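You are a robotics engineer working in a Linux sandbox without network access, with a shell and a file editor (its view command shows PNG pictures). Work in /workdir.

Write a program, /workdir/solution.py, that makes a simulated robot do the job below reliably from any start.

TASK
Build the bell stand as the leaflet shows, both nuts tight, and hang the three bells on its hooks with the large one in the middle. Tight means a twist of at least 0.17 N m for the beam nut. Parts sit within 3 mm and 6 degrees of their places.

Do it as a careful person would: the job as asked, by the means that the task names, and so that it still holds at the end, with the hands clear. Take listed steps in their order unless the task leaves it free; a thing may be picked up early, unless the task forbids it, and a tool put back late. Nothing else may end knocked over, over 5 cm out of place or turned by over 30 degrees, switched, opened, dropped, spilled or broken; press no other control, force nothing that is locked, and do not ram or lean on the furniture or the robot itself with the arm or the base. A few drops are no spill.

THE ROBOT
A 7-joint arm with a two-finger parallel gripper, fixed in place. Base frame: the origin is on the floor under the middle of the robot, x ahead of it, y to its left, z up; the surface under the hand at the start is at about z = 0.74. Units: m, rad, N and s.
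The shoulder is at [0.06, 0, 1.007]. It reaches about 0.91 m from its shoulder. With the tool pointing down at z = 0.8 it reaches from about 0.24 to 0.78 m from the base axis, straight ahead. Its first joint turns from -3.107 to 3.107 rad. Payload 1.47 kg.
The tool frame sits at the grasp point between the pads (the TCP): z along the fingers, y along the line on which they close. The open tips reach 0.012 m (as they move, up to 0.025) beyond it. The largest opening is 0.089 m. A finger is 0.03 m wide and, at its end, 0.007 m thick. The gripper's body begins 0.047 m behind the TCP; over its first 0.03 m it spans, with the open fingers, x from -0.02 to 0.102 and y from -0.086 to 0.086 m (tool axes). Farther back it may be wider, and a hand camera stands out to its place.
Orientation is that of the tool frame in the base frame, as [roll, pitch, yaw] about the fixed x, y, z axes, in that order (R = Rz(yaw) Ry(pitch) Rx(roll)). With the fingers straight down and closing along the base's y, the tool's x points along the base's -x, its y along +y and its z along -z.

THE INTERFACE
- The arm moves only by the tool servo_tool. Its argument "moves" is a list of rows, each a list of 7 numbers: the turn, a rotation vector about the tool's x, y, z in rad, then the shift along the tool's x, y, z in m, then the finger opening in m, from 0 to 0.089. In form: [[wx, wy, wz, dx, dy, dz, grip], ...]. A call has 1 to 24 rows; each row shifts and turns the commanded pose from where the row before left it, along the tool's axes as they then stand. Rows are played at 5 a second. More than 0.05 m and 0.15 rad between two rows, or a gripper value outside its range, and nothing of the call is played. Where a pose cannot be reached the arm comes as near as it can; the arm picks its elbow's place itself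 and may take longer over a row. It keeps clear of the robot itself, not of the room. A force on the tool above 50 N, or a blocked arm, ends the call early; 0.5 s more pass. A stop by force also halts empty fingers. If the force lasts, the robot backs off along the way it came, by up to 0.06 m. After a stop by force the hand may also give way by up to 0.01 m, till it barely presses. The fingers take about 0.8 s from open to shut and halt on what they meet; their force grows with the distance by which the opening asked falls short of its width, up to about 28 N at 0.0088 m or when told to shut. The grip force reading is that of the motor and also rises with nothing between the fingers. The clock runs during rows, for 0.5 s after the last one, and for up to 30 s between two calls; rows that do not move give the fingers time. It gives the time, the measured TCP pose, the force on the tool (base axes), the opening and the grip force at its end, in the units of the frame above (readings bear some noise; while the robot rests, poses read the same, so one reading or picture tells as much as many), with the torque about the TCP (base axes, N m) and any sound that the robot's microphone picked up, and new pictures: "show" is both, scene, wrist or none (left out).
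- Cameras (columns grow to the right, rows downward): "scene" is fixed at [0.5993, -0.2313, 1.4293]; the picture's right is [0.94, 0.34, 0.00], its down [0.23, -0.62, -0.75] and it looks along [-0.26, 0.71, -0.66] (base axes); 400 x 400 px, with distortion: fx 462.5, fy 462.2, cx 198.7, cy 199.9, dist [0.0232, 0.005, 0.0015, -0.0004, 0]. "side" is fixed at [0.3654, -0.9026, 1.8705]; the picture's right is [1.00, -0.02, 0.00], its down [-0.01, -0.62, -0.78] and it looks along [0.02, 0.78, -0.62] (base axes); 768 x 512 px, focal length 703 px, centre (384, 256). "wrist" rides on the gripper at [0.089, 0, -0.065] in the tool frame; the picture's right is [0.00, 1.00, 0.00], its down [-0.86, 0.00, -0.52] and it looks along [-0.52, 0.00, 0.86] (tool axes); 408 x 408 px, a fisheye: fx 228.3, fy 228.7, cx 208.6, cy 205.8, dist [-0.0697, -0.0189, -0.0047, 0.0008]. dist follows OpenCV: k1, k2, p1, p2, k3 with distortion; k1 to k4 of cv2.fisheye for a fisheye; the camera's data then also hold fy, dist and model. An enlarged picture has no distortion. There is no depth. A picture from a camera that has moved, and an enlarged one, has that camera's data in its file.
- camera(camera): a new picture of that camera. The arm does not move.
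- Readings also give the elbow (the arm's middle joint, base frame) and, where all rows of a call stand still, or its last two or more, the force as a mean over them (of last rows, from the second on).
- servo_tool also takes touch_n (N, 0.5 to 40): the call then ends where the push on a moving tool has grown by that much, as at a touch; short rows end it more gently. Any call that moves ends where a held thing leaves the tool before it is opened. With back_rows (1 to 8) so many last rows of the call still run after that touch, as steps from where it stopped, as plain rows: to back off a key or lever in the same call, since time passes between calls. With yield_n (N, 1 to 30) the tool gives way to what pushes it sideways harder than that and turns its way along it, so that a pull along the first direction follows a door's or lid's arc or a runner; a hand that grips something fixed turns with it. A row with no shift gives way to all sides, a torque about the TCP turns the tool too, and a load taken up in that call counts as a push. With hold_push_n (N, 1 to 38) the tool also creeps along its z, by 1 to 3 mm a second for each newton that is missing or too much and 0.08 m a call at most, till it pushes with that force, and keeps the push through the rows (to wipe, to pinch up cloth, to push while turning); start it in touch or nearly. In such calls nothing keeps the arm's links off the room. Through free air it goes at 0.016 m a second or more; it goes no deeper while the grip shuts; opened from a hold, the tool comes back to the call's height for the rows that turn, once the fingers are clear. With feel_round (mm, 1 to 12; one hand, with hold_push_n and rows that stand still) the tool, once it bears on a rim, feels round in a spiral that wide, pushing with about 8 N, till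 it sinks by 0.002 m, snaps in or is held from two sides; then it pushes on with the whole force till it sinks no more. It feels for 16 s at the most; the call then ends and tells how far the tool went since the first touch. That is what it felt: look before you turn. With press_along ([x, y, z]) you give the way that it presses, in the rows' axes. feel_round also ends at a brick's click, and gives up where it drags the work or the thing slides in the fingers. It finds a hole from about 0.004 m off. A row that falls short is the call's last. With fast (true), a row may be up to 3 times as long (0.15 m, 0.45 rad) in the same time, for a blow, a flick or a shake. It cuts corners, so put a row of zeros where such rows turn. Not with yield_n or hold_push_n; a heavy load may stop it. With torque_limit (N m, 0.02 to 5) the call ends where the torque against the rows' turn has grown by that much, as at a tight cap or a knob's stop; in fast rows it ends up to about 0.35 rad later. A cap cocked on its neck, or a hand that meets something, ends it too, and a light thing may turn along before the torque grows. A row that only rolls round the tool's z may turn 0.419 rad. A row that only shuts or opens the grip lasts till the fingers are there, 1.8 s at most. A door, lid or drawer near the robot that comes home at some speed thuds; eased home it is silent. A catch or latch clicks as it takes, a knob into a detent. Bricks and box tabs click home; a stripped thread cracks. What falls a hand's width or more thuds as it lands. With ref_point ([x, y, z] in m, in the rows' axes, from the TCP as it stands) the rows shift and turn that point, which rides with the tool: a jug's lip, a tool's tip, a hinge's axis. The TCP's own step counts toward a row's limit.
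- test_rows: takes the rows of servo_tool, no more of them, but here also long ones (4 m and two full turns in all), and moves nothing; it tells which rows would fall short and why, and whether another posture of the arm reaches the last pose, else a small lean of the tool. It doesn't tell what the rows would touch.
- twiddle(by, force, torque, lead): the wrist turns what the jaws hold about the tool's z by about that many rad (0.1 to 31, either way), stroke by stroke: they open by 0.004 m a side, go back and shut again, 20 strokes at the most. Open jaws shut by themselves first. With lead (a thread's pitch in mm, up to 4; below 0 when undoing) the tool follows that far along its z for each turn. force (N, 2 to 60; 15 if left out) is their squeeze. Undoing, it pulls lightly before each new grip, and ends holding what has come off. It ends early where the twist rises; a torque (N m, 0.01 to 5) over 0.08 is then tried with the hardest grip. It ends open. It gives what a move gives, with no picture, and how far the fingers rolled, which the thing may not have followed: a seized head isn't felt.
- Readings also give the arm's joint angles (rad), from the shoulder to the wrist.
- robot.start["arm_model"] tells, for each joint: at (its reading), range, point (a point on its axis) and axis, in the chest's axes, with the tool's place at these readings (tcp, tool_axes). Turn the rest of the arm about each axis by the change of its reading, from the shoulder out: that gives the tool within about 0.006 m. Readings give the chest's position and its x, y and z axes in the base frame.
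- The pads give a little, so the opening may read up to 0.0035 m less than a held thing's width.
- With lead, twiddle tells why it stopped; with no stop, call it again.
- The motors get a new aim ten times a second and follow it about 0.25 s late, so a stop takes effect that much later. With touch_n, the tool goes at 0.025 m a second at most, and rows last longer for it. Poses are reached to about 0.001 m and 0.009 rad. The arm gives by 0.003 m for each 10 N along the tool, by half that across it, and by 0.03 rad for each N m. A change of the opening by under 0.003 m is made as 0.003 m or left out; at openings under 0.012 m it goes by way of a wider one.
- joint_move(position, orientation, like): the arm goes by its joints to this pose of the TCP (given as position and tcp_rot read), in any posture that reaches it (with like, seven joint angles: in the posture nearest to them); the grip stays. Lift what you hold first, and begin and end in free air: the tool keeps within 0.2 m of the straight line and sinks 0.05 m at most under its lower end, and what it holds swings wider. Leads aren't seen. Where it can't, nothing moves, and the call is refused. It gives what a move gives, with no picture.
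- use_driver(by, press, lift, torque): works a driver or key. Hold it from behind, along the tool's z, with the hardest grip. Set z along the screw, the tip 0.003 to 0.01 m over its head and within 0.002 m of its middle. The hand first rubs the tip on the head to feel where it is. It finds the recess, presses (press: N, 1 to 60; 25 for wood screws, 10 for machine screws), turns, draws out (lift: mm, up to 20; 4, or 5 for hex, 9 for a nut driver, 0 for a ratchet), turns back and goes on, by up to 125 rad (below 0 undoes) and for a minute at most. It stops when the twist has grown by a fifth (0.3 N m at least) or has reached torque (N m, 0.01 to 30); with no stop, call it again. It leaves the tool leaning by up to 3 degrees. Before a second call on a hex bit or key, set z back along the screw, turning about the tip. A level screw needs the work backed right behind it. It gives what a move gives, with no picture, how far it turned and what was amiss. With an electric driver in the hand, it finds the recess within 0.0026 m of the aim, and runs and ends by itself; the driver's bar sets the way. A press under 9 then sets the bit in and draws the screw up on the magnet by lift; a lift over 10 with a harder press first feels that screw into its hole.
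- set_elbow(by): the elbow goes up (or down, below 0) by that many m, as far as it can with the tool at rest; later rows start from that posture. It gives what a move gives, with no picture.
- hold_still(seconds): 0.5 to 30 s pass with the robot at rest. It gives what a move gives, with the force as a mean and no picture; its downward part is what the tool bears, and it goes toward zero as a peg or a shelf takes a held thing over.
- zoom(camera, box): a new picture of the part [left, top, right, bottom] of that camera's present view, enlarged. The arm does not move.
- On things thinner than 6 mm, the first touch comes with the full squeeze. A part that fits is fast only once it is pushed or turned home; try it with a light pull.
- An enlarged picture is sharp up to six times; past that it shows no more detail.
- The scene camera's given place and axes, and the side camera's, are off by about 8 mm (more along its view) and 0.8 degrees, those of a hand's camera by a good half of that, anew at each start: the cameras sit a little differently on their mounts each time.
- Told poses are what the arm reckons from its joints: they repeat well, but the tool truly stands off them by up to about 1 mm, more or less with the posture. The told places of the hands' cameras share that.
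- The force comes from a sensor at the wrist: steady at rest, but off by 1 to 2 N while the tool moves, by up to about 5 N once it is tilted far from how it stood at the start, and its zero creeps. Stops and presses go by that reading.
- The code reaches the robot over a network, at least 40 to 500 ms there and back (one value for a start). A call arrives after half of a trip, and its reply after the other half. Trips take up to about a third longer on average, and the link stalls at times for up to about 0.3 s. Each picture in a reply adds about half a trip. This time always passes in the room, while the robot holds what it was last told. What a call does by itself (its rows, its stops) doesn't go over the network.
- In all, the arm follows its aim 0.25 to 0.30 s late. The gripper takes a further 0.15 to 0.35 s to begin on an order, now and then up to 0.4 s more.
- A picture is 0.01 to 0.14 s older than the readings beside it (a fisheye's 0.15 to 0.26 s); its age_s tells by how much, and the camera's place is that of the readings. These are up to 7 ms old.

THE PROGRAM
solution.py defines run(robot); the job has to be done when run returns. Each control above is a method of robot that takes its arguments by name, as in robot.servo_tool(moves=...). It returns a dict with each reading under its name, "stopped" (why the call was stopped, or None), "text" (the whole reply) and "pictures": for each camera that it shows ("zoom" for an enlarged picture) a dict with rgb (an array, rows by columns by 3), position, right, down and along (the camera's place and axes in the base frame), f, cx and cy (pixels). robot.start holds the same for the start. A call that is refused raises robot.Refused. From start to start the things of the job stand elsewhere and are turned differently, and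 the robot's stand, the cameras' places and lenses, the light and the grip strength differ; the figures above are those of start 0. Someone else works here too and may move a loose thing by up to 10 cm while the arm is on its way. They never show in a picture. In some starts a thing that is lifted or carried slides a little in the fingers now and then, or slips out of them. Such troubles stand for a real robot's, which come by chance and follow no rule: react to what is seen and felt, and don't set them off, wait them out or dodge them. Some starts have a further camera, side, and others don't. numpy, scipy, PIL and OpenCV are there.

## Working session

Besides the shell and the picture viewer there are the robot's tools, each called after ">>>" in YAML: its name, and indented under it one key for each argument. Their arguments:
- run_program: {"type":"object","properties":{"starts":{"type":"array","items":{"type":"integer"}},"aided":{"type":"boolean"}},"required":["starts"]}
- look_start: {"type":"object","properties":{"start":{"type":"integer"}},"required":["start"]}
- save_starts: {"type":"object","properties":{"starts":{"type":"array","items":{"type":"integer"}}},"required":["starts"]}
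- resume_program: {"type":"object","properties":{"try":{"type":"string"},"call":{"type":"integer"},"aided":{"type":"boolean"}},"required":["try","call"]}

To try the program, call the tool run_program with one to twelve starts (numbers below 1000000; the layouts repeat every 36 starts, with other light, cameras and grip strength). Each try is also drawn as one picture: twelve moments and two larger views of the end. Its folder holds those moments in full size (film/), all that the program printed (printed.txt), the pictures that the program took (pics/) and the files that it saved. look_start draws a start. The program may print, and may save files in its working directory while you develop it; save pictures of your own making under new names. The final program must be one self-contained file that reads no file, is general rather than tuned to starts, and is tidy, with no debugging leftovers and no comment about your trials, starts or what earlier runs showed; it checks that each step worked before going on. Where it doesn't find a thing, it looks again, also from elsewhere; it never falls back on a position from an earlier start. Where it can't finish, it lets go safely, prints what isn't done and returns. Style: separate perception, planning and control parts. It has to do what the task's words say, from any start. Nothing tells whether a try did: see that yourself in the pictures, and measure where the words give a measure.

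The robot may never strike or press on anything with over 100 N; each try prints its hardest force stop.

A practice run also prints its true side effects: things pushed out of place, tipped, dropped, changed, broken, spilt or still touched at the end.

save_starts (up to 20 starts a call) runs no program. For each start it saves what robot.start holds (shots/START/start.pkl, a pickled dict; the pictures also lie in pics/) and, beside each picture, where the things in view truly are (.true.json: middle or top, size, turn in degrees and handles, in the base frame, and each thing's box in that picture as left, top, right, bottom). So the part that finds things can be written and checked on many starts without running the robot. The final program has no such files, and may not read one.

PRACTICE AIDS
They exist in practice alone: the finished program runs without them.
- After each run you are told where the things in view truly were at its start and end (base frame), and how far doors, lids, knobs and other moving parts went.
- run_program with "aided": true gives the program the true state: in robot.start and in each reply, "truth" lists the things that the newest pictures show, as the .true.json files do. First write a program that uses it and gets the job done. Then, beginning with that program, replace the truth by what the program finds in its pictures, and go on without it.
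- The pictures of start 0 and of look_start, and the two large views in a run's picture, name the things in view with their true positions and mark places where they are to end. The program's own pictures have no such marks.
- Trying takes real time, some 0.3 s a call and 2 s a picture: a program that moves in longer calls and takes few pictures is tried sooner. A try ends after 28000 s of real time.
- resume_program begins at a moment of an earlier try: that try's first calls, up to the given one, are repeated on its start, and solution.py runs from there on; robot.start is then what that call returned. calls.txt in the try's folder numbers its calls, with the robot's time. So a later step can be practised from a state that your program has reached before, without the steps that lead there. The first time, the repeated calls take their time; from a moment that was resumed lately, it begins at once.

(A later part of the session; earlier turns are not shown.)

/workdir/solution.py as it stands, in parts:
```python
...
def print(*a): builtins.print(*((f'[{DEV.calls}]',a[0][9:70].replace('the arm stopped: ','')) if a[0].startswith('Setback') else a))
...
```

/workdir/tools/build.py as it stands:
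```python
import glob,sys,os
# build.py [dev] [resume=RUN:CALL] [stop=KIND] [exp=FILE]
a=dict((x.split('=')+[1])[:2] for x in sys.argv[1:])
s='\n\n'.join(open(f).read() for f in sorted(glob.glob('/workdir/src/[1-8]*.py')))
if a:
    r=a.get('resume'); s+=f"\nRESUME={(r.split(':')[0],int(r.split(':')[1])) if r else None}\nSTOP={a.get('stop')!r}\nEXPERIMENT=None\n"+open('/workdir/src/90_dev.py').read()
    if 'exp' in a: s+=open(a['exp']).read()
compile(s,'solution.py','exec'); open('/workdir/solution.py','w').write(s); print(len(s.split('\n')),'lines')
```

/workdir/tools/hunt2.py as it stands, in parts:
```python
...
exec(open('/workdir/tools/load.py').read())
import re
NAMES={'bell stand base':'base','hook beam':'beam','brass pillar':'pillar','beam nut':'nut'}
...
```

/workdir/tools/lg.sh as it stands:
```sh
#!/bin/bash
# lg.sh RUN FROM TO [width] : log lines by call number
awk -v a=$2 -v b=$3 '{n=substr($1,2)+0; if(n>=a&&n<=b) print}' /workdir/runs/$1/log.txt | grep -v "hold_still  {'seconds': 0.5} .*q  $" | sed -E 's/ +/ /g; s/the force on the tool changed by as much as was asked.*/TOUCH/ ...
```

```bash
cd /workdir && cat src/30_perception.py | sed -n 1,420p
```

```text
# ======================================================================================
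# Perception
# ======================================================================================

WIDE_FOCAL, WIDE_SIZE, WIDE_CENTRE = 228.0, (640, 480), np.array([320.0, 280.0])

Match = namedtuple("Match", "view points pixels normals weights offsets backed tolerance")
Prior = namedtuple("Prior", "pose sigmas axes pivot")


def picture_pose(picture):
    axes = np.column_stack([picture["right"], picture["down"], picture["along"]])
    return frame(Rotation.from_matrix(axes).as_matrix(), picture["position"])


class HandCamera:
    """The fisheye on the hand: its told mount and what calibration adds to that."""

    def __init__(self, start, arm):
        self.lens, self.arm = start["pictures"]["wrist"], arm
        axes = Rotation.from_matrix(np.array(start["arm_model"]["tool_axes"]).T).as_matrix()
        self.told_mount = inverse(frame(axes, start["position"])) @ picture_pose(self.lens)
        self.error = np.zeros(6)  # shift and turn
        self.tint = None
        grid = np.stack(np.meshgrid(*map(np.arange, WIDE_SIZE)), -1)
        self.wide_map = self.raw_pixels((grid - WIDE_CENTRE) / WIDE_FOCAL).astype(np.float32)
        size = np.array(self.lens["rgb"].shape[1::-1])
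        self.wide_valid = (((self.wide_map > 2) & (self.wide_map < size - 3)).all(-1)
                           & (np.linalg.norm(self.wide_map - size / 2, axis=-1) < 0.51 * size[0]))

    @property
    def mount(self):
        return self.told_mount @ shift(self.error[:3]) @ spin(self.error[3:6])

    def raw_pixels(self, slopes):
        """Where lines of sight (x / z, y / z) fall in the fisheye's own picture."""
        lens = self.lens
        radius = np.linalg.norm(slopes, axis=-1, keepdims=True) + 1e-9
        theta = np.arctan(radius)
        bent = theta * (1 + sum(k * theta ** (2 * i + 2) for i, k in enumerate(lens["dist"])))
        return slopes / radius * bent * (lens["f"], lens["fy"]) + (lens["cx"] - .5, lens["cy"] - .5)

    def zoom_box(self, tool, points):
        """The box of the fisheye's picture that holds the points, or None if they are outside."""
        local = apply(inverse(tool @ self.mount), points)
        local = local[local[:, 2] > 0.45 * np.linalg.norm(local, axis=1)]
        if not len(local):
            return None
        pixels = self.raw_pixels(local[:, :2] / local[:, 2:])
        middle, half = (pixels.min(0) + pixels.max(0)) / 2, np.ptp(pixels, axis=0) / 2
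        half = np.maximum(half + 4, 28)
        size = self.lens["rgb"].shape[1::-1]
        low, high = np.clip(middle - half, 8, size), np.clip(middle + half, 0, np.array(size) - 8)
        return [int(v) for v in (*low, *high)] if (high - low > 15).all() else None


class View:
    """One picture of the hand camera, without distortion, with a map of how brassy it is."""

    def __init__(self, picture, camera, opening, joints):
        self.camera, self.opening, self.joints = camera, opening, joints
        self.told_tool = picture_pose(picture) @ inverse(camera.told_mount)
        self.tool = camera.arm.amend(self.told_tool, joints)
        rgb = np.asarray(picture["rgb"], np.float32)
        if picture.get("model") == "fisheye":
            rgb = cv2.remap(rgb, camera.wide_map, None, cv2.INTER_LINEAR)
            self.focal, self.centre, valid = WIDE_FOCAL, WIDE_CENTRE, camera.wide_valid
        else:
            rgb = cv2.GaussianBlur(rgb, (0, 0), 0.8)
            self.focal = picture["f"]
            self.centre = np.array([picture["cx"], picture["cy"]]) - 0.5
            valid = np.ones(rgb.shape[:2], bool)
        self.size, self.valid = np.array(rgb.shape[1::-1]), valid
        self.free = valid & ~self.cover(self.behind_hand, 3 * MM)
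        light = rgb.mean(2)
        usable = self.free if self.free.mean() > 0.05 else valid
        self.light = light / max(np.percentile(light[usable], 30), 10)
        yellow = (rgb[..., 1] - rgb[..., 2]) / (rgb[..., 1] + rgb[..., 2] + 20)
        self.tint = np.median(yellow[usable & (self.light < 1.1)])
        self.yellow = yellow - (self.tint if camera.tint is None else camera.tint)
        brass = np.maximum(np.clip((self.yellow - 0.03) / 0.08, 0, 1),
                           0.8 * np.clip((self.light - 1.8) / 0.6, 0, 1))
        self.image = np.dstack([rgb, brass]).astype(np.float32)
        self.glaring = (light > 200) | (self.light > 2.6)

    @property
    def pose(self):
        return self.tool @ self.camera.mount

    def project(self, points):
        """Pixels and depths of points."""
        local = apply(inverse(self.pose), points)
        depth = local[..., 2]
        return self.focal * local[..., :2] / np.maximum(depth, 5 * MM)[..., None] + self.centre, depth

    def rays(self, pixels):
        slopes = (np.asarray(pixels) - self.centre) / self.focal
        return np.concatenate([slopes, np.ones_like(slopes[..., :1])], -1) @ self.pose[:3, :3].T

    def hit(self, pixel, height):
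        """Where a pixel's line of sight meets a level plane, 3 m away at most."""
        eye, ray = self.pose[:3, 3], self.rays(pixel)
        return eye + ray * min((height - eye[2]) / min(ray[2], -1e-3), 3)

    def sample(self, image, pixels, outside=0):
        """An image's values at the nearest pixels."""
        cells = np.round(pixels).astype(int)
        inside = ((cells >= 0) & (cells < self.size)).all(-1)
        cells = np.clip(cells, 0, self.size - 1)
        return np.where(inside, image[cells[..., 1], cells[..., 0]], outside)

    def behind_hand(self, points, margin=0.0):
        """Whether the fingers or the palm hide each point."""
        eye = self.camera.mount[:3, 3]
        way = apply(inverse(self.tool), points) - eye
        way[np.abs(way) < 1e-9] = 1e-9
        boxes = hand_boxes(self.opening)[:-2] + margin * np.array([[-1], [1]])
        crossing = (boxes - eye) / way[:, None, None]
        enter, leave = crossing.min(2).max(2), crossing.max(2).min(2)
        return ((enter < leave) & (enter < 1) & (leave > 0)).any(1)

    def cover(self, hides, *args):
        """The mask of the pixels where hides(points) holds for points far away."""
        grid = np.stack(np.meshgrid(*(np.arange(2, n + 2, 5) for n in self.size)), -1)
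        hidden = hides(self.pose[:3, 3] + 2 * self.rays(grid.reshape(-1, 2)), *args)
        hidden = hidden.reshape(grid.shape[:2]).astype(np.float32)
        return cv2.resize(hidden, tuple(int(n) for n in self.size)) > 0.2


def paint(canvas, pixels, spans, values=None):
    """Fill the convex pieces of a projected shape."""
    fixed = np.round(np.clip(pixels, -4000, 4000) * 16).astype(np.int32)
    for k, (a, b) in enumerate(spans):
        value = 1 if values is None else float(values[k])
        cv2.fillConvexPoly(canvas, cv2.convexHull(fixed[a:b]), value, shift=4)
    return canvas


class Scenery:
    """What else shows in a view: the depth of other parts, the hand and the leaflet."""

    def __init__(self, view, scene, parts=None):
        self.view, self.scene, self.leaflet = view, scene, leaflet_solid(scene.leaflet, 2 * MM)
        self.parts = list(scene.parts) if parts is None else parts
        self.depth = np.full(view.size[::-1], 9.0, np.float32)
        for part in self.parts:
            pixels, depth = view.project(apply(part.pose, part.shape.vertices))
            pieces = [(depth[a:b].mean(), (a, b)) for a, b in part.shape.spans if depth[a:b].min() > 0.01]
            if not pieces or (pixels.max(0) < 0).any() or (pixels.min(0) > view.size).any():
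                continue
            depths, spans = zip(*sorted(pieces, reverse=True))
            self.depth = np.minimum(self.depth, paint(np.full_like(self.depth, 9), pixels, spans, depths))
        self.depth = cv2.erode(self.depth, np.ones((5, 5)))

    def test(self, points):
        """For each point, whether it is in sight, and whether something bright is behind it."""
        view = self.view
        pixels, depth = view.project(points)
        other = view.sample(self.depth, pixels, 9)
        seen = view.sample(view.valid, pixels, False) & (depth > 0.02) & (other > depth + 0.02)
        seen &= ((pixels > 3) & (pixels < view.size - 4)).all(1) & ~view.behind_hand(points, 0.7 * MM)
        eye = view.pose[:3, 3]
        seen &= ~self.leaflet.hides(eye, points)
        return seen, (other < 8) | self.off_table(eye + 10 * (points - eye))

    def off_table(self, points):
        """Whether the line of sight to each far point ends on the leaflet or the wall."""
        eye, wall = self.view.pose[:3, 3], inverse(self.scene.wall)[0]
        way = points - eye
        ground = eye + way * ((self.scene.table - eye[2]) / np.minimum(way[:, 2:], -1e-3))
        return self.leaflet.hides(eye, points) | (ground @ wall[:3] + wall[3] > -3 * MM)

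    def open_ground(self):
        """The mask of the pixels that show neither the hand, the leaflet, the wall nor a known part."""
        behind = cv2.dilate(self.view.cover(self.off_table).astype(np.uint8), np.ones((5, 5)))
        return self.view.free & (self.depth > 8) & (behind == 0)


def outline(view, shape, pose):
    """Points on a shape's outline in a view.

    Returns them in its own frame and as pixels, their normals, and which lie over its own body.
    """
    pixels, depth = view.project(apply(pose, shape.vertices))
    low = np.maximum(pixels.min(0), 0) - 4
    extent = np.minimum(pixels.max(0), view.size) + 4 - low
    spans = [(a, b) for a, b in shape.spans if depth[a:b].min() > 0.01]
    if (extent < 9).any() or not spans:
        return np.zeros((0, 3)), np.zeros((0, 2)), np.zeros((0, 2)), np.zeros(0, bool)
    mask = paint(np.zeros((2 * extent[::-1] + 1).astype(int), np.uint8), 2 * (pixels - low), spans,
                 [1 + (a >= shape.head_start) for a, _ in spans])
    spacing = np.clip(extent.max() / 70, 1.5, 4)
    starts, ends, shares = [], [], []
    for a, b in spans:
        hull = a + cv2.convexHull(pixels[a:b].astype(np.float32), returnPoints=False)[:, 0]
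        after = np.roll(hull, -1)
        lengths = np.linalg.norm(pixels[after] - pixels[hull], axis=1)
        run = np.concatenate([[0], np.cumsum(lengths)])
        at = np.arange(spacing / 2, run[-1], spacing)
        k = np.searchsorted(run, at) - 1
        starts.append(hull[k])
        ends.append(after[k])
        shares.append((at - run[k]) / lengths[k])
    i, j, share = map(np.concatenate, (starts, ends, shares))
    along = pixels[j] - pixels[i]
    spots = pixels[i] + share[:, None] * along
    normals = along[:, ::-1] * (1, -1) / np.linalg.norm(along, axis=1, keepdims=True)
    keep = ((spots > 0) & (spots < view.size - 1)).all(1)
    in_front = (i >= shape.head_start) & (depth[i] < view.project(apply(pose, shape.centre))[1] - 8 * MM)
    for out in (0.9, 2.5):
        cells = np.clip(np.round(2 * (spots + out * normals - low)), 0, np.array(mask.shape[::-1]) - 1)
        beyond = mask[cells[:, 1].astype(int), cells[:, 0].astype(int)]
        keep &= beyond <= in_front
    share = share * depth[i] / (share * depth[i] + (1 - share) * depth[j])
    points = shape.vertices[i] + share[:, None] * (shape.vertices[j] - shape.vertices[i])
    return points[keep], spots[keep], normals[keep], beyond[keep] > 0


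def match_edges(scenery, shape, pose, reach):
    """Look for the brass edge within reach pixels of each visible outline point."""
    view = scenery.view
    points, pixels, normals, inner = outline(view, shape, pose)
    seen, backed = scenery.test(apply(pose, points))
    seen &= (np.abs(points[:, 2] - shape.faint) > 1 * MM) | (pose[2, 2] < 0.7)
    points, pixels, normals, backed = (a[seen] for a in (points, pixels, normals, backed | inner))
    if not len(points):
        return Match(view, points, pixels, normals, np.zeros(0), np.zeros(0), backed, 0.0)
    below, depth = view.project(apply(pose, points - 5 * MM * Z))
    backed |= (points[:, 2] < shape.skirt) & (((below - pixels) * normals).sum(1) > 0.7)
    steps = np.arange(-np.ceil(reach) - 3, np.ceil(reach) + 3.01, 0.5)
    probes = (pixels[:, None] + steps[:, None] * normals[:, None]).astype(np.float32)
    values = cv2.remap(view.image, probes, None, cv2.INTER_LINEAR, borderMode=cv2.BORDER_REPLICATE)
    change = values[:, 8:-4, :3] - values[:, 4:-8, :3]
    contrast = np.sqrt((change ** 2).mean(2) + 4 * (change[..., 1] - change[..., 2]) ** 2)
    leaving = np.clip(values[:, :-12, 3] - values[:, 12:, 3], 0, 1)
    leaving[backed] = 0.5
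    peak = np.zeros(contrast.shape, bool)
    peak[:, 1:-1] = (contrast[:, 1:-1] >= contrast[:, :-2]) & (contrast[:, 1:-1] > contrast[:, 2:])
    strength = peak * contrast / (contrast + 15) * (0.05 + leaving)
    steps = steps[6:-6]
    best = (strength * np.exp(-0.5 * (steps / (0.7 * reach)) ** 2)).argmax(1).clip(1, len(steps) - 2)
    rows = np.arange(len(best))
    before, at, after = (contrast[rows, best + k] for k in (-1, 0, 1))
    bend = np.minimum(before - 2 * at + after, -1e-6)
    offsets = steps[best] + 0.5 * np.clip(0.5 * (before - after) / bend, -1, 1)
    return Match(view, points, pixels + offsets[:, None] * normals, normals,
                 strength[rows, best], offsets, backed, np.maximum(0.4 * MM * view.focal / depth, 1.3))


def displaced(prior, change):
    """The prior's pose, shifted and turned about its pivot along its axes."""
    return shift(prior.axes @ change[:3]) @ spin(prior.axes @ change[3:], prior.pivot) @ prior.pose


def resting_prior(shape, pose, slide=15 * MM, height=0.5 * MM):
    """A part on a level surface slides and turns freely; one on its side also rolls."""
    centre = apply(pose, shape.centre)
    if abs(pose[2, 2]) > 0.9:
        turn = 1e-4 if shape.turned else 0.3
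        return Prior(pose, np.array([slide, slide, height, 0.002, 0.002, turn]), np.eye(3), centre)
    along = unit(pose[:3, 2] * (1, 1, 0))
    axes = np.column_stack([along, np.cross(Z, along), Z])
    roll, pitch = (1e-4, 0.01) if shape.turned else (0.2, 0.04)
    return Prior(pose, np.array([slide, slide, height + 0.3 * MM, roll, pitch, 0.3]), axes, centre)


def held_priors(pose, tool):
    """A held part stays between the pads, but can slide along them and swing about the grip."""
    pads, sigmas = apply(tool, 0.01 * Z), np.array([5 * MM, 0.4 * MM, 5 * MM, 0.02, 0.15, 0.03])
    slides = [shift((aside * tool[:3, 0] - sag * Z) * MM) for sag in (0, 9, 18) for aside in (0, -9, 9)]
    swings = [spin(swing * tool[:3, 1], pads) for swing in (0.3, -0.3, 0.6, -0.6)]
    return [Prior(change @ pose, sigmas, tool[:3, :3], pads) for change in slides + swings]


def seated_priors(part, seat):
    """A part on a rod has little play, but a nut may be at any height; a bell swings on its hook."""
    if part.kind in BELLS:
        sigmas = np.array([0.5 * MM, 3 * MM, 0.7 * MM, 0.08, 0.08, 0.2])
        return [Prior(part.pose, sigmas, seat[:3, :3], apply(seat, (RING_HEIGHT[part.kind] + 9 * MM) * Z))]
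    rise, turn = 3 * MM if part.kind == "nut" else 1 * MM, 1e-4 if part.shape.turned else 0.01
    sigmas = np.array([1 * MM, 1 * MM, rise, 0.005, 0.005, turn])
    poses = [part.pose] + [shift(k * THREAD * Z) @ seat for k in (0, 1) if part.kind == "nut"]
    return [Prior(pose, sigmas, np.eye(3), apply(pose, part.shape.centre)) for pose in poses]


def fit_pose(sceneries, shape, prior, search):
    """Fit a shape's outline to the edges in some views, from up to search metres off.

    Returns the pose and the last edge matches.
    """
    change, pose = np.zeros(6), prior.pose
    scales = [s.view.focal / max(s.view.project(apply(pose, shape.centre))[1], 0.05) for s in sceneries]
    for stage in (1, 0.7, 0.5, 0.3, 0.2, 0.1, 0, 0):
        reaches = [np.clip(stage * search * scale, 3, 45) for scale in scales]
        matches = [match_edges(s, shape, pose, reach) for s, reach in zip(sceneries, reaches)]
        for _ in range(3):
            normal, pull = np.diag(prior.sigmas ** -2.0), change * prior.sigmas ** -2.0
            for match, reach in zip(matches, reaches):
                view, points = match.view, apply(pose, match.points)
                pixels, depth = view.project(points)
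                miss = ((pixels - match.pixels) * match.normals).sum(1)
                slope = np.column_stack([view.focal * match.normals,
                                         -((pixels - view.centre) * match.normals).sum(1)])
                slope = slope / depth[:, None] @ view.pose[:3, :3].T
                lever = points - prior.pivot - prior.axes @ change[:3]
                jacobian = np.hstack([slope @ prior.axes, np.cross(lever, slope) @ prior.axes])
                spread = reach / 3
                weights = 0.3 * match.weights / (spread ** 2 + miss ** 2)
                normal += jacobian.T @ (jacobian * weights[:, None])
                pull += jacobian.T @ (weights * miss)
            change = change - np.linalg.solve(normal, pull)
            pose = displaced(prior, change)
    return pose, matches


def fit_ring(sceneries, shape, prior):
    """Fit a bell that is nearly at its prior's pose, but may be turned any way about its axis."""
    fits = [fit_pose(sceneries, shape, prior._replace(pose=prior.pose @ spin(turn * DEG * Z)), 3 * MM)
            for turn in range(0, 180, 20)]
    return max(fits, key=lambda fit: support(fit[1])[0])


def support(matches):
    """The share of an outline that has an edge where it should, and how many points tell so."""
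    agree = total = 0.0
    for match in matches:
        trust = np.where(match.backed, 0.3, 1.0)
        agree += trust @ ((np.abs(match.offsets) < match.tolerance) & (match.weights > 0.08))
        total += trust.sum()
    return agree / max(total, 1.0), total


def brass_share(scenery, shape, pose):
    """How much of a shape is in sight, and how much of that looks like brass."""
    points = apply(pose, shape.points)
    seen = scenery.test(points)[0]
    if not seen.any():
        return 0.0, 0.0
    view = scenery.view
    brass = cv2.dilate(view.image[..., 3], np.ones((3, 3)))
    return seen.mean(), (view.sample(brass, view.project(points[seen])[0]) > 0.35).mean()


def brass_patches(scenery):
    """Brass on the dark table that no known part explains, as (point, radius), largest first."""
    view, table = scenery.view, scenery.scene.table
    ground = scenery.open_ground & (cv2.erode(scenery.depth, np.ones((5, 5))) > 8)
    yellow = (view.yellow > 0.085) & ground
    brass = cv2.morphologyEx((yellow | (view.glaring & ground)).astype(np.uint8),
                             cv2.MORPH_CLOSE, np.ones((5, 5)))
    count, labels, stats, centres = cv2.connectedComponentsWithStats(brass)
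    patches = []
    for k in range(1, count):
        point = view.hit(centres[k], table + 0.02)
        metres = view.project(point)[1] / view.focal
        area = stats[k, cv2.CC_STAT_AREA] * metres ** 2
        if area < 150 * MM ** 2 or np.linalg.norm(point[:2]) > 1.05 or metres > 2.3 * MM:
            continue
        patch = (labels == k).astype(np.uint8)
        rim = (cv2.dilate(patch, np.ones((9, 9))) > cv2.dilate(patch, np.ones((5, 5)))) & ground
        if rim.any() and (view.light[rim] < 1.6).mean() > 0.5:
            radius = np.linalg.norm(np.argwhere(patch)[:, ::-1] - centres[k], axis=1).max() * metres
            if radius < 0.3 and view.light[patch > 0].max() > 1.8 and yellow[patch > 0].mean() > 0.1:
                patches.append((area, point, radius))
    return [patch[1:] for patch in sorted(patches, key=lambda patch: -patch[0])]


def guess_poses(scenery, point, kinds, each=3):
    """For each kind, the resting poses whose silhouettes best cover the brass round a point."""
    view, table = scenery.view, scenery.scene.table
    pixel, depth = view.project(point)
    scale = min(1.0, depth / view.focal / (0.9 * MM))
    ground = scenery.open_ground.astype(np.float32)
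    brass = view.image[..., 3] * ground * ((view.yellow > 0.03) | view.glaring)
    ground, brass = (cv2.resize(image.astype(np.float32), None, fx=scale, fy=scale,
                                interpolation=cv2.INTER_AREA) for image in (ground, brass))
    count, labels = cv2.connectedComponents((cv2.dilate(brass, np.ones((3, 3))) > 0.5).astype(np.uint8))
    if count < 2:
        return []
    cells = np.argwhere(labels)
    nearness = np.exp(-((cells[:, ::-1] - pixel * scale) ** 2).sum(1) / (2 * 15 ** 2))
    brass = brass * (labels == np.bincount(labels[labels > 0], nearness + 1e-9).argmax())
    area, pad = brass.sum(), 40
    ground, brass = (np.pad(image, pad) for image in (ground, brass))
    guesses = []
    for kind in kinds:
        shape, scored = SHAPES[kind], []
        for rest in shape.rests:
            height = apply(rest, shape.points.mean(0))
            middle = view.hit(pixel, table + height[2])
            pose = shift(middle - height) @ rest
            pixels = view.project(apply(pose, shape.vertices))[0] * scale
            low = pixels.min(0) - 1
            size = (pixels.max(0) + 2 - low).astype(int)[::-1]
            if (size >= brass.shape).any():
                continue
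            mask = paint(np.zeros(size, np.float32), pixels - low, shape.spans)
            if not 0.15 * area < mask.sum() < 2.5 * area:
                continue
            covered, visible = (cv2.matchTemplate(image, mask, cv2.TM_CCORR) for image in (brass, ground))
            overlap = covered / (area + 2 * (visible - covered) + 0.3 * (mask.sum() - visible))
            _, score, _, corner = cv2.minMaxLoc(overlap)
            moved = view.hit(pixel + (np.array(corner) - pad - low) / scale, middle[2])
            scored.append((score, shift(moved - middle) @ pose))
        chosen = []
        for score, pose in sorted(scored, key=lambda entry: -entry[0]):
            if len(chosen) < each and all(np.linalg.norm(turn_between(pose, other)) > 28 * DEG
                                          for _, _, other in chosen):
                chosen.append((score, kind, pose))
        guesses += chosen
    return sorted(guesses, key=lambda guess: -guess[0])


def identify(scenery, point, kinds, height_error=0.7 * MM):
    """The part that best explains the brass round a point, or None."""
    guesses = guess_poses(scenery, point, kinds)
    best, best_merit = None, 0.0
    for overlap, kind, pose in guesses[:8]:
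        if overlap < 0.55 * guesses[0][0]:
```

```bash
cd /workdir && cat src/30_perception.py | sed -n 420,790p
```

```text
        if overlap < 0.55 * guesses[0][0]:
            break
        shape = SHAPES[kind]
        prior = resting_prior(shape, pose, height=height_error)
        pose, matches = fit_pose([scenery], shape, prior, 4 * MM + 2 * height_error)
        if kind in BELLS and support(matches)[0] > 0.55:
            pose, matches = fit_ring([scenery], shape, resting_prior(shape, pose))
        agreement, count = support(matches)
        visible, brassy = brass_share(scenery, shape, pose)
        merit = agreement ** 2 * overlap
        if agreement > 0.74 and count > 25 and visible > 0.55 and brassy > 0.85 and merit > best_merit:
            best, best_merit = Part(kind, pose), merit
    return best


def edge_evidence(scenery, reach):
    """For each pixel and each of eight directions, from 0 to 1, whether a new edge is that near.

    Two more layers tell where there may be brass, and where there may be bare table. Where
    something else shows, all are in between.
    """
    view, scene = scenery.view, scenery.scene
    shade = cv2.GaussianBlur(np.log(view.image[..., :3] + 15), (0, 0), 1.0)
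    shade = np.dstack([shade.mean(2), *(1.5 * (shade[..., k] - shade[..., 2]) for k in (0, 1))])
    dx, dy = (cv2.Sobel(shade, cv2.CV_32F, k, 1 - k) for k in (1, 0))
    edges = cv2.Canny((1e3 * dx).astype(np.int16), (1e3 * dy).astype(np.int16), 120, 240, L2gradient=True)
    directions = np.arctan2(2 * (dx * dy).sum(2), (dx * dx - dy * dy).sum(2))
    known = np.zeros_like(edges)
    for part in scenery.parts:
        for pixel in outline(view, part.shape, part.pose)[1]:
            cv2.circle(known, np.round(pixel).astype(int).tolist(), 2, 1, -1)
    layers = []
    for direction in np.arange(8) * np.pi / 4:
        fitting = (edges > 0) & (known == 0) & (np.cos(directions - direction) > np.cos(45 * DEG))
        layers.append(np.exp(-(cv2.distanceTransform(np.uint8(~fitting), cv2.DIST_L2, 3) / reach) ** 2))
    brass = view.image[..., 3]
    layers += [cv2.dilate(brass, np.ones((3, 3))), np.where(scenery.open_ground, 1 - brass, 0.8)]
    evidence = np.dstack(layers)
    others = Scenery(view, scene, [part for part in scenery.parts if part.kind != "base"])
    evidence[~others.open_ground] = [0.45] * 8 + [0.7] * 2
    evidence[[0, -1]] = evidence[:, [0, -1]] = [0.35] * 8 + [0.5] * 2
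    return evidence


def sweep(sceneries, shape, spots, count=14):
    """The resting poses at some spots whose outlines have the most edges in all the views."""
    middle, found = np.median(spots, axis=0), []
    offsets = (spots - middle).astype(np.float32)
    maps = [edge_evidence(s, 3 * MM * s.view.focal / s.view.project(middle)[1]) for s in sceneries]
    for rest in shape.rests + shape.leans:
        pose, scores = shift(middle) @ rest, np.zeros(len(spots))
        for scenery, evidence in zip(sceneries, maps):
            view = scenery.view
            points, _, normals, inner = outline(view, shape, pose)
            pick = np.flatnonzero(~inner)[::max((~inner).sum() // 24, 1)]
            layers = np.round(np.arctan2(normals[pick, 1], normals[pick, 0]) * 8 / np.pi).astype(int) % 8
            layers = np.concatenate([layers, np.repeat([8, 9], len(pick[::2]))])
            rim = apply(inverse(view.pose) @ pose, points[pick])
            across = np.pad(normals[pick[::2]], ((0, 0), (0, 1))) * MM
            local = np.vstack([rim, rim[::2] - 2 * across, rim[::2] + 4 * across]).astype(np.float32)
            local = local + (offsets @ view.pose[:3, :3]).astype(np.float32)[:, None]
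            scale = view.focal / np.maximum(local[..., 2], 5 * MM)
            u, v = (np.clip(scale * local[..., k] + view.centre[k] + 0.5, 0, view.size[k] - 1).astype(int)
                    for k in (0, 1))
            scores += evidence[v, u, layers].sum(1) / max(len(layers), 1)
        for _ in range(3):
            best = scores.argmax()
            found.append((scores[best], shift(offsets[best]) @ pose))
            scores[np.linalg.norm(spots - spots[best], axis=1) < 0.015] = 0
    chosen = []
    for _, pose in sorted(found, key=lambda entry: -entry[0]):
        alike = [other for other in chosen if np.linalg.norm(apply(pose - other, shape.centre)) < 0.02]
        if len(chosen) < count and len(alike) < count // 2 and not any(
                np.linalg.norm(turn_between(pose, other)) < 20 * DEG for other in alike):
            chosen.append(pose)
    return chosen


def free_fit(sceneries, part, poses):
    """The best fit of a part that may lie any way, starting from each of some poses.

    Returns the share of its outline that has edges, each view being allowed a little play, and its pose.
    """
    shape, best, scene = part.shape, (0.0, None), sceneries[0].scene
    others = cKDTree(np.vstack([other.points for other in sceneries[0].parts] + [-Z]))
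    solid = np.vstack([other.points for other in sceneries[0].parts if other.kind != "base"] + [-Z])
    for pose in poses:
        for search in (8 * MM, 3 * MM):
            prior = Prior(pose, np.repeat([8 * MM, 0.25], 3), np.eye(3), apply(pose, shape.centre))
            pose, matches = fit_pose(sceneries, shape, prior, search)
        if part.kind in BELLS and support(matches)[0] > 0.55:
            pose, matches = fit_ring(sceneries, shape, prior._replace(pose=pose))
        points = apply(pose, shape.points)
        depth = np.maximum(scene.table - points[:, 2], -sceneries[0].leaflet.distance(points)).max()
        agreement, count = support(matches)
        if (agreement > 0.7 * best[0] and count > 40 and depth < 5 * MM
                and (others.query(points)[0] < 2 * MM).mean() < 0.25
                and not shape.encloses(apply(inverse(pose), solid), 4 * MM)):
            play = prior._replace(pose=pose, sigmas=np.repeat([0.3 * MM, 1e-3], 3))
            agreement = support([fit_pose([scenery], shape, play, 0)[1][0] for scenery in sceneries])[0]
            best = max(best, (agreement, pose), key=lambda entry: entry[0])
    return best


def calibrate(camera, base, views, matches, table):
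    """Fit the camera's mount, the joints' offsets and the base's pose to its edges in some views.

    Each view is allowed a little play. Returns the table's height; the rest is set in place.
    """
    prior = resting_prior(base.shape, shift((table - base.bottom) * Z) @ base.pose, 0.03, 0.3 * MM)
    sigmas = np.concatenate([np.repeat([6 * MM, 0.01], 3), [2 * MM], prior.sigmas, [0.004] * 5,
                             *[np.repeat([0.12 * MM, 0.0005], 3)] * len(matches)])

    def settle(values):
        camera.error, camera.arm.offsets = values[:6], np.pad(values[13:18], 1)
        base.pose = shift(values[6] * Z) @ displaced(prior, values[7:13])
        for view in views:
            view.tool = camera.arm.amend(view.told_tool, view.joints)
        return table + values[6]

    def misses(scaled):
        values = scaled * sigmas
        settle(values)
        rows = [scaled] + [(view.tool - view.told_tool)[:3, 3] / (1.5 * MM) for view in views]
        for match, play in zip(matches, values[18:].reshape(-1, 6)):
            pose = shift(play[:3]) @ spin(play[3:], match.view.tool[:3, 3]) @ base.pose
            pixels, depth = match.view.project(apply(pose, match.points))
            miss = ((pixels - match.pixels) * match.normals).sum(1) * depth / match.view.focal
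            weights = match.weights / (1 + match.offsets ** 2)
            rows.append(miss / (0.15 * MM) * np.sqrt(6 * weights / max(weights.sum(), 20)))
        return np.concatenate(rows)

    return settle(least_squares(misses, np.zeros(len(sigmas)), method="lm").x * sigmas)


def whiteness(views, points, leaflet=None):
    """How much lighter than the table some points look, from 0 to 1; 0.5 where they don't show."""
    total, seen = np.zeros((2, len(points)))
    for view in views:
        eye, (pixels, depth) = view.pose[:3, 3], view.project(points)
        weight = view.sample(view.free, pixels, False) * (depth > 0.1)
        weight = weight / np.maximum(np.linalg.norm(points - eye, axis=1), 0.1) ** 6
        if leaflet is not None:
            weight *= ~leaflet.hides(eye, points)
        total += weight * np.clip(view.sample(view.light, pixels) - 1.4, 0, 1)
        seen += weight
    return np.where(seen > 0, total / np.maximum(seen, 1e-6), 0.5).astype(np.float32)


def find_leaflet(views, table):
    """The leaflet's pose, from its bright front edge on the dark table, or None."""
    cell, half = 4 * MM, 275
    axis = (np.arange(2 * half + 1) - half) * cell
    ground = np.dstack([*np.meshgrid(axis, axis), np.full((len(axis),) * 2, table)])
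    white = whiteness(views, ground.reshape(-1, 3)).reshape(ground.shape[:2])
    width = int(round(LEAFLET_WIDTH / cell))
    end = width // 2
    best = (0.35, None)
    for bearing in np.arange(-180, 180, 1.0):
        turning = cv2.getRotationMatrix2D((half, half), bearing, 1)
        turned = cv2.warpAffine(white, turning, white.shape, borderValue=0.5)[:, half:]
        strip, spot = cv2.blur(turned, (3, width - 4)), cv2.blur(turned, (3, 5))
        behind, corner = np.roll(strip, -2, 1), np.roll(spot, -3, 1)
        edges = [behind - np.roll(strip, 2, 1)]
        edges += [np.roll(corner, side * (end - 3), 0) - np.roll(corner, side * (end + 3), 0)
                  for side in (-1, 1)]
        _, score, _, (x, y) = cv2.minMaxLoc(0.6 * np.minimum.reduce(edges) + 0.4 * edges[0])
        if score > best[0]:
            best = (score, spin(bearing * DEG * Z) @ shift([x * cell, (y - half) * cell, table]))
    return best[1]


def find_wall(views, leaflet):
    """A pose on the table's back edge, x into the wall; at the leaflet's back if none shows."""
    depths, beside = np.arange(-8, 60) * 3 * MM + LEAFLET_DEPTH, np.arange(-0.6, 0.6, 0.01)
    grid = np.array(list(itertools.product(depths, beside[np.abs(beside) > 0.23], [0])))
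    best = (0.1, leaflet @ shift(LEAFLET_DEPTH * X))
    for turn in np.arange(-4, 4.1, 0.5) * DEG:
        pose = leaflet @ spin(turn * Z)
        white = whiteness(views, apply(pose, grid), leaflet_solid(leaflet, 15 * MM))
        profile = white.reshape(len(depths), -1).mean(1)
        rise = profile[4:] - profile[:-4]
        if rise.max() > best[0]:
            best = (rise.max(), pose @ shift(depths[rise.argmax() + 2] * X))
    return best[1]


class Eyes:
    """Takes pictures with the hand camera and keeps the scene in step with them."""

    def __init__(self, robot, hand, scene):
        self.robot, self.hand, self.scene = robot, hand, scene
        self.camera = HandCamera(robot.start, hand.arm)

    def view(self, points=None, margin=0.0):
        """A new picture: the whole, or a close-up round some points (None if they are outside)."""
        self.hand.settle()
        if points is None:
            picture = self.robot.camera(camera="wrist")["pictures"]["wrist"]
        else:
            around = margin * np.vstack([np.eye(3), -np.eye(3)])
            box = self.camera.zoom_box(self.hand.pose, (points[:, None] + around).reshape(-1, 3))
            if box is None:
                return None
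            picture = self.robot.zoom(camera="wrist", box=box)["pictures"]["zoom"]
        view = View(picture, self.camera, self.hand.width, self.hand.joints)
        if self.scene.held:
            self.scene.held.pose = view.tool @ self.scene.grip
        return view

    def size_up(self, views):
        """Find the leaflet, the wall and, roughly, the base. Returns whether all were found."""
        scene = self.scene
        self.camera.tint = np.median([view.tint for view in views])
        scene.leaflet = find_leaflet(views, scene.table)
        if scene.leaflet is None:
            return False
        scene.wall = find_wall(views, scene.leaflet)
        patches = [(scenery, point, radius) for scenery in (Scenery(view, scene) for view in views)
                   for point, radius in brass_patches(scenery) if radius > 0.07]
        for scenery, point, _ in sorted(patches, key=lambda patch: patch[0].view.project(patch[1])[1]):
            base = identify(scenery, point, ["base"], 6 * MM)
            if base:
                scene.parts = [base]
                return True
        return False

    def calibrate(self, views):
        """Calibrate on views of the base from different sides. Returns whether they served."""
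        scene, base = self.scene, self.scene.first("base")
        for search, height in ((20 * MM, 8 * MM), (6 * MM, 2 * MM), (2 * MM, 0.5 * MM)):
            prior = resting_prior(base.shape, base.pose, height=height)
            fits = [fit_pose([Scenery(view, scene, [])], base.shape, prior, search)[1] for view in views]
            good = [matches[0] for matches in fits if support(matches)[0] > 0.7]
            if len(good) < 4:
                return False
            scene.table = calibrate(self.camera, base, views, good, scene.table)
        return True

    def scan(self):
        """Drop the loose parts that have left their places, and add those that have turned up.

        Returns the places of brass that could not be made out.
        """
        scene, view = self.scene, self.view()
        confirmed, tried, unexplained = [], [], []
        for part in scene.loose():
            visible, brassy = brass_share(Scenery(view, scene, scene.besides(part)), part.shape, part.pose)
            if visible > 0.4 and view.project(part.centre)[1] < 0.55:
                if brassy < 0.75 and not (part.examined and brassy > 0.4):
                    scene.lose(part)
                else:
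                    confirmed.append(part)
        while len(tried) < 12:
            patches = [(point, radius) for point, radius in brass_patches(Scenery(view, scene))
                       if all(np.linalg.norm(point - other) > 0.015 for other in tried)]
            kinds = set(scene.missing()) | {part.kind for part in scene.loose() if part not in confirmed}
            if not patches or not kinds:
                break
            point, radius = patches[0]
            tried.append(point)
            if not scene.missing() and np.linalg.norm(point - view.tool[:3, 3]) > 0.35:
                continue
            close = self.view(point[None], 1.3 * radius + 0.015)
            part = close and identify(Scenery(close, scene), point, sorted(kinds))
            if part and self.admit(part, confirmed):
                confirmed.append(part)
            else:
                unexplained.append(point)
        return unexplained

    def admit(self, part, confirmed):
        """Add a part to the scene, in place of one of its kind that may have been moved."""
        scene = self.scene
        if part.kind not in scene.missing():
            doubtful = [other for other in scene.loose()
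                        if other.kind == part.kind and other not in confirmed]
            gone = min(doubtful, key=lambda other: np.linalg.norm(other.centre - part.centre))
            if np.linalg.norm(gone.centre - part.centre) > 0.16:
                return False
            scene.parts.remove(gone)
        scene.parts.append(part)
        return True

    def examine(self, views, part, place, radius):
        """Fit a part to views from several sides, however it lies round a place.

        Returns the share of its outline that has edges there.
        """
        scene = self.scene
        sceneries = [Scenery(view, scene, scene.besides(part)) for view in views if view]
        if len(sceneries) < 2:
            return 0.0
        poses = sweep(sceneries, part.shape, scene.landing_spots(part.kind, place, radius))
        poses += [scene.seat_pose(seat) @ spin(turn * Z) for seat in scene.open_seats()
                  for turn in (0, np.pi) if seat.kind == part.kind]
        agreement, pose = free_fit(sceneries, part, poses + [part.pose])
        if pose is not None:
            part.pose, part.examined = pose, True
            part.pose = scene.settled(part)
        return agreement

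    def fit(self, part, priors_in, search, needed=0.65, margin=0.05):
        """The part's pose in a new close-up, or None if it does not show where it is expected.

        priors_in gives the likely poses for a view. Small changes are tried first, and a larger
        one has to fit better by a margin; in clutter, where edges match by chance, by more.
        """
        view = self.view(part.points[::10], search + (12 if part is self.scene.held else 4) * MM)
        if view is None:
            return None
        scenery, best = Scenery(view, self.scene, self.scene.besides(part)), None
        priors = priors_in(view)
        for prior, reach in [(priors[0], 1.5 * MM), (priors[0], 5 * MM)] + [(p, search) for p in priors]:
            pose, matches = fit_pose([scenery], part.shape, prior, reach)
            agreement, count = support(matches)
            agreement -= 0.15 * (reach > 1.5 * MM and count < 80)
            if agreement > needed and count > 20 and brass_share(scenery, part.shape, pose)[1] > 0.8:
                best, needed = pose, agreement + margin
            if needed > 0.9 + margin:
                break
        return best

    def locate(self, part, search=6 * MM, needed=0.65):
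        """Measure where a part rests. Returns whether it was found."""
        poses, margin = [self.scene.settled(part)], 0.05
        if part.kind == "nut" and not part.upright:  # end on, it looks much the same either way round
            poses, margin = poses + [spin(np.pi * Z, apply(poses[0], 11.5 * MM * Z)) @ poses[0]], 0.02
        if part.kind == "beam":  # most of its outline also matches one hook further along
            poses += [poses[0] @ shift(x * X) for x in (-HOOK_SPACING, HOOK_SPACING)]
        priors = [resting_prior(part.shape, pose) for pose in poses]
        pose = self.fit(part, lambda view: priors, search, needed, margin)
        if pose is not None and part.kind == "base":
            self.scene.move_base(pose)
        if pose is not None:
            part.pose = pose
            part.pose = shift(max(self.scene.table - part.bottom, 0) * Z) @ pose
        return pose is not None

    def check_stand(self):
        """Measure where the stand is. Returns whether it was found."""
        return self.locate(self.scene.whole_stand())

    def check_seat(self, part):
        """Measure a part on the stand. Returns whether it sits as it should."""
        seat = self.scene.seat_pose(part.seat)
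        pose = self.fit(part, lambda view: seated_priors(part, seat), 4 * MM)
        if pose is None or not self.scene.is_seated(pose, part.seat):
            return False
        part.pose = seat if part.kind == "pillar" else pose
        return True

    def check_grip(self):
        """Measure how the held part lies in the hand. Returns whether it could be made out."""
        scene, part = self.scene, self.scene.held
        self.hand.settle()
        part.pose = self.hand.pose @ scene.grip
        pose = self.fit(part, lambda view: held_priors(part.pose, view.tool), 7 * MM, margin=0.1)
        if pose is not None:
            part.pose, scene.grip = pose, scene.grip @ inverse(part.pose) @ pose
        return pose is not None
```

```bash
cd /workdir && export OPENBLAS_NUM_THREADS=1 && sed "s|^import re|import re\nShape.encloses=lambda s,p,d: False|" tools/hunt2.py > tmp/hunt2_off.py && (for a in "026_start43 282" "029_start59 268" "029_start60 302"; do python3 tmp/hunt2_off.py $a; done) & (cd /workdir; sleep 1; export OPENBLAS_NUM_THREADS=1; for a in "022_start13 218" "021_start3 198" "024_start20 320"; do python3 tmp/hunt2_off.py $a; done); wait
```

```text
026_start43 282 nut 0.02 4 0.69 err 11.6 tip 48/123 rel [69. 94. 11.] 3.7s WRONG
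022_start13 218 nut 0.13 4 0.65 err 6.9 tip 8/93 rel [271.  76.  13.] 4.9s WRONG
029_start59 268 nut 0.02 4 0.62 err 2.2 tip 123/91 rel [293. 173.  12.] 4.3s WRONG
021_start3 198 nut 0.13 4 0.76 err 10.5 tip 27/79 rel [-130.   27.   14.] 4.1s WRONG
029_start60 302 nut 0.02 4 0.65 err 2.6 tip 125/93 rel [207.   7.  12.] 4.3s WRONG
024_start20 320 nut 0.02 4 0.47 err 8.5 tip 27/123 rel [148. -96.  11.] 4.5s WRONG
```

```bash
cd /workdir && tools/lg.sh 047_start105 138 160 2>/dev/null | cut -c1-220 || bash tools/lg.sh 047_start105 138 160
```

```text
[138 190s] short 22.6
[139 192s] servo_tool 6 {'touch_n': 5.0} [0.4324,0.2925,0.9044] F [0.1,-0.2,-2.4] T [-0.03,-0.05,-0.02] w 0.004 24.0 q stopped in row 6: TOUCH
[140 193s] short 0.3
[141 195s] servo_tool 3 [0.4323,0.2925,0.9044] F [-0.1,0.03,-0.3] T [-0.03,-0.01,0.0] w 0.018 0.0 q 
[142 198s] servo_tool 15 {'touch_n': 12.0} [0.4322,0.2922,0.9752] F [0.1,0.1,0.0] T [-0.04,0.02,-0.02] w 0.018 0.1 q 
[144 199s] fit beam [ 0.95 166.6 ] moved [-0.1 -0.2 0.1] [-0.1 -0.1 -0.3] [0.4204,0.2809,0.8892] yaw -44.6 tilt 0.1 ERR [0.4,-1.1,-0.8] true yaw -45.0 tilt 0
[144 199s] STEP ['first nut','second nut']
[144 199s] PLAN nut [0.173 0.458 0.751] 25 lean -30 -> [0.298 0.533 0.739] lean 62 cost 4.6 0.3s
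[145 202s] joint_move [0.1757,0.504,0.8305] F [-0.4,0.0,0.1] T [0.01,-0.03,0.02] w 0.018 0.1 q [1.35,0.75,0.03,1.35,-0.08,1.57,-0.1] 
[146 204s] servo_tool 3 [0.1758,0.5039,0.8304] F [-0.3,0.16,0.27] T [-0.02,-0.03,0.01] w 0.0388 0.1 q 
[148 205s] scan gone [] missing [] 0.1s
[149 205s] fit nut [ 0.91 414.9 ] moved [ 1.1 -0.3 0.9] [-0.3 0. 0.6] [0.1742,0.4581,0.7519] yaw 87.0 tilt 92.3 ERR [0.2,0.1,-0.1] true yaw 87.0 tilt 93
[150 206s] servo_tool 2 [0.1757,0.4916,0.8101] F [-0.6,0.1,0.0] T [-0.02,-0.06,0.04] w 0.0388 0.0 q 
[151 209s] servo_tool 10 {'touch_n': 4.0} [0.1747,0.4689,0.7709] F [-0.4,0.2,0.4] T [-0.01,-0.05,0.03] w 0.0388 0.1 q 
[152 211s] servo_tool 3 [0.1747,0.4689,0.771] F [-0.48,0.18,0.36] T [0.0,-0.06,0.03] w 0.0 21.4 q 
[152 211s] raise the fingers missed the nut
[154 216s] servo_tool 15 {'touch_n': 12.0} [0.1768,0.505,0.8318] F [-0.5,0.1,-0.1] T [-0.04,-0.05,0.03] w 0.0 20.8 q 
[154 216s] STEP ['first nut','second nut']
[154 216s] PLAN nut [0.174 0.458 0.752] 25 lean -30 -> [0.299 0.533 0.739] lean 62 cost 5.6 0.2s
[155 216s] joint_move [0.177,0.5039,0.8306] F [-0.5,0.1,0.2] T [-0.01,-0.06,0.03] w 0.0 21.5 q [1.34,0.74,0.05,1.35,-0.1,1.57,-0.1] 
[156 218s] servo_tool 3 [0.1769,0.5038,0.8307] F [-0.41,0.09,0.21] T [-0.01,-0.05,0.03] w 0.0388 0.1 q 
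[159 219s] identify [0.122 0.503 0.759] ('nut','[0.112,0.4916,0.7518] yaw -162.2 tilt 91.2 ERR [0.0,-0.4,-0.2] true yaw -73.0 tilt 90',array([ 0.97,300. ]))
[159 219s] scan gone [('nut',array([0.174,0.458,0.752]))] missing [] 0.3s
[159 219s] STEP ['first nut','second nut']
[159 219s] STEP ['first nut','second nut']
[159 219s] PLAN nut [0.112 0.492 0.752] 25 lean -30 -> [0.337 0.492 0.739] lean 61 cost 4.6 0.5s
[160 222s] joint_move [0.0684,0.4777,0.8311] F [0.0,-0.1,0.0] T [0.0,0.02,-0.01] w 0.0388 0.0 q [1.3,0.24,0.45,2.24,-0.92,0.83,-1.04] 
```

```bash
cd /workdir && cp -r src tmp/src_ctx14 && python3 tools/build.py && cp solution.py tmp/solution_048.py && awk 'length>110' solution.py | head; python3 -m pyflakes solution.py 2>&1 | head; grep -n -i -E "start [0-9]|trial|debug|earlier run|truth|open\(|pickle" solution.py; python3 - <<'E'
import ast,re
s=open('/workdir/solution.py').read()
t=ast.parse(s)
names=set()
for n in ast.walk(t):
    if isinstance(n,(ast.FunctionDef,ast.ClassDef)): names.add(n.name)
for n in t.body:
    if isinstance(n,ast.Assign):
        for x in ast.walk(n):
            if isinstance(x,ast.Name) and isinstance(x.ctx,ast.Store): names.add(x.id)
print([n for n in names if len(re.findall(r'\b'+n+r'\b',s))<2])
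E
```

```text
2722 lines
python3.13: No module named pyflakes
[]
```

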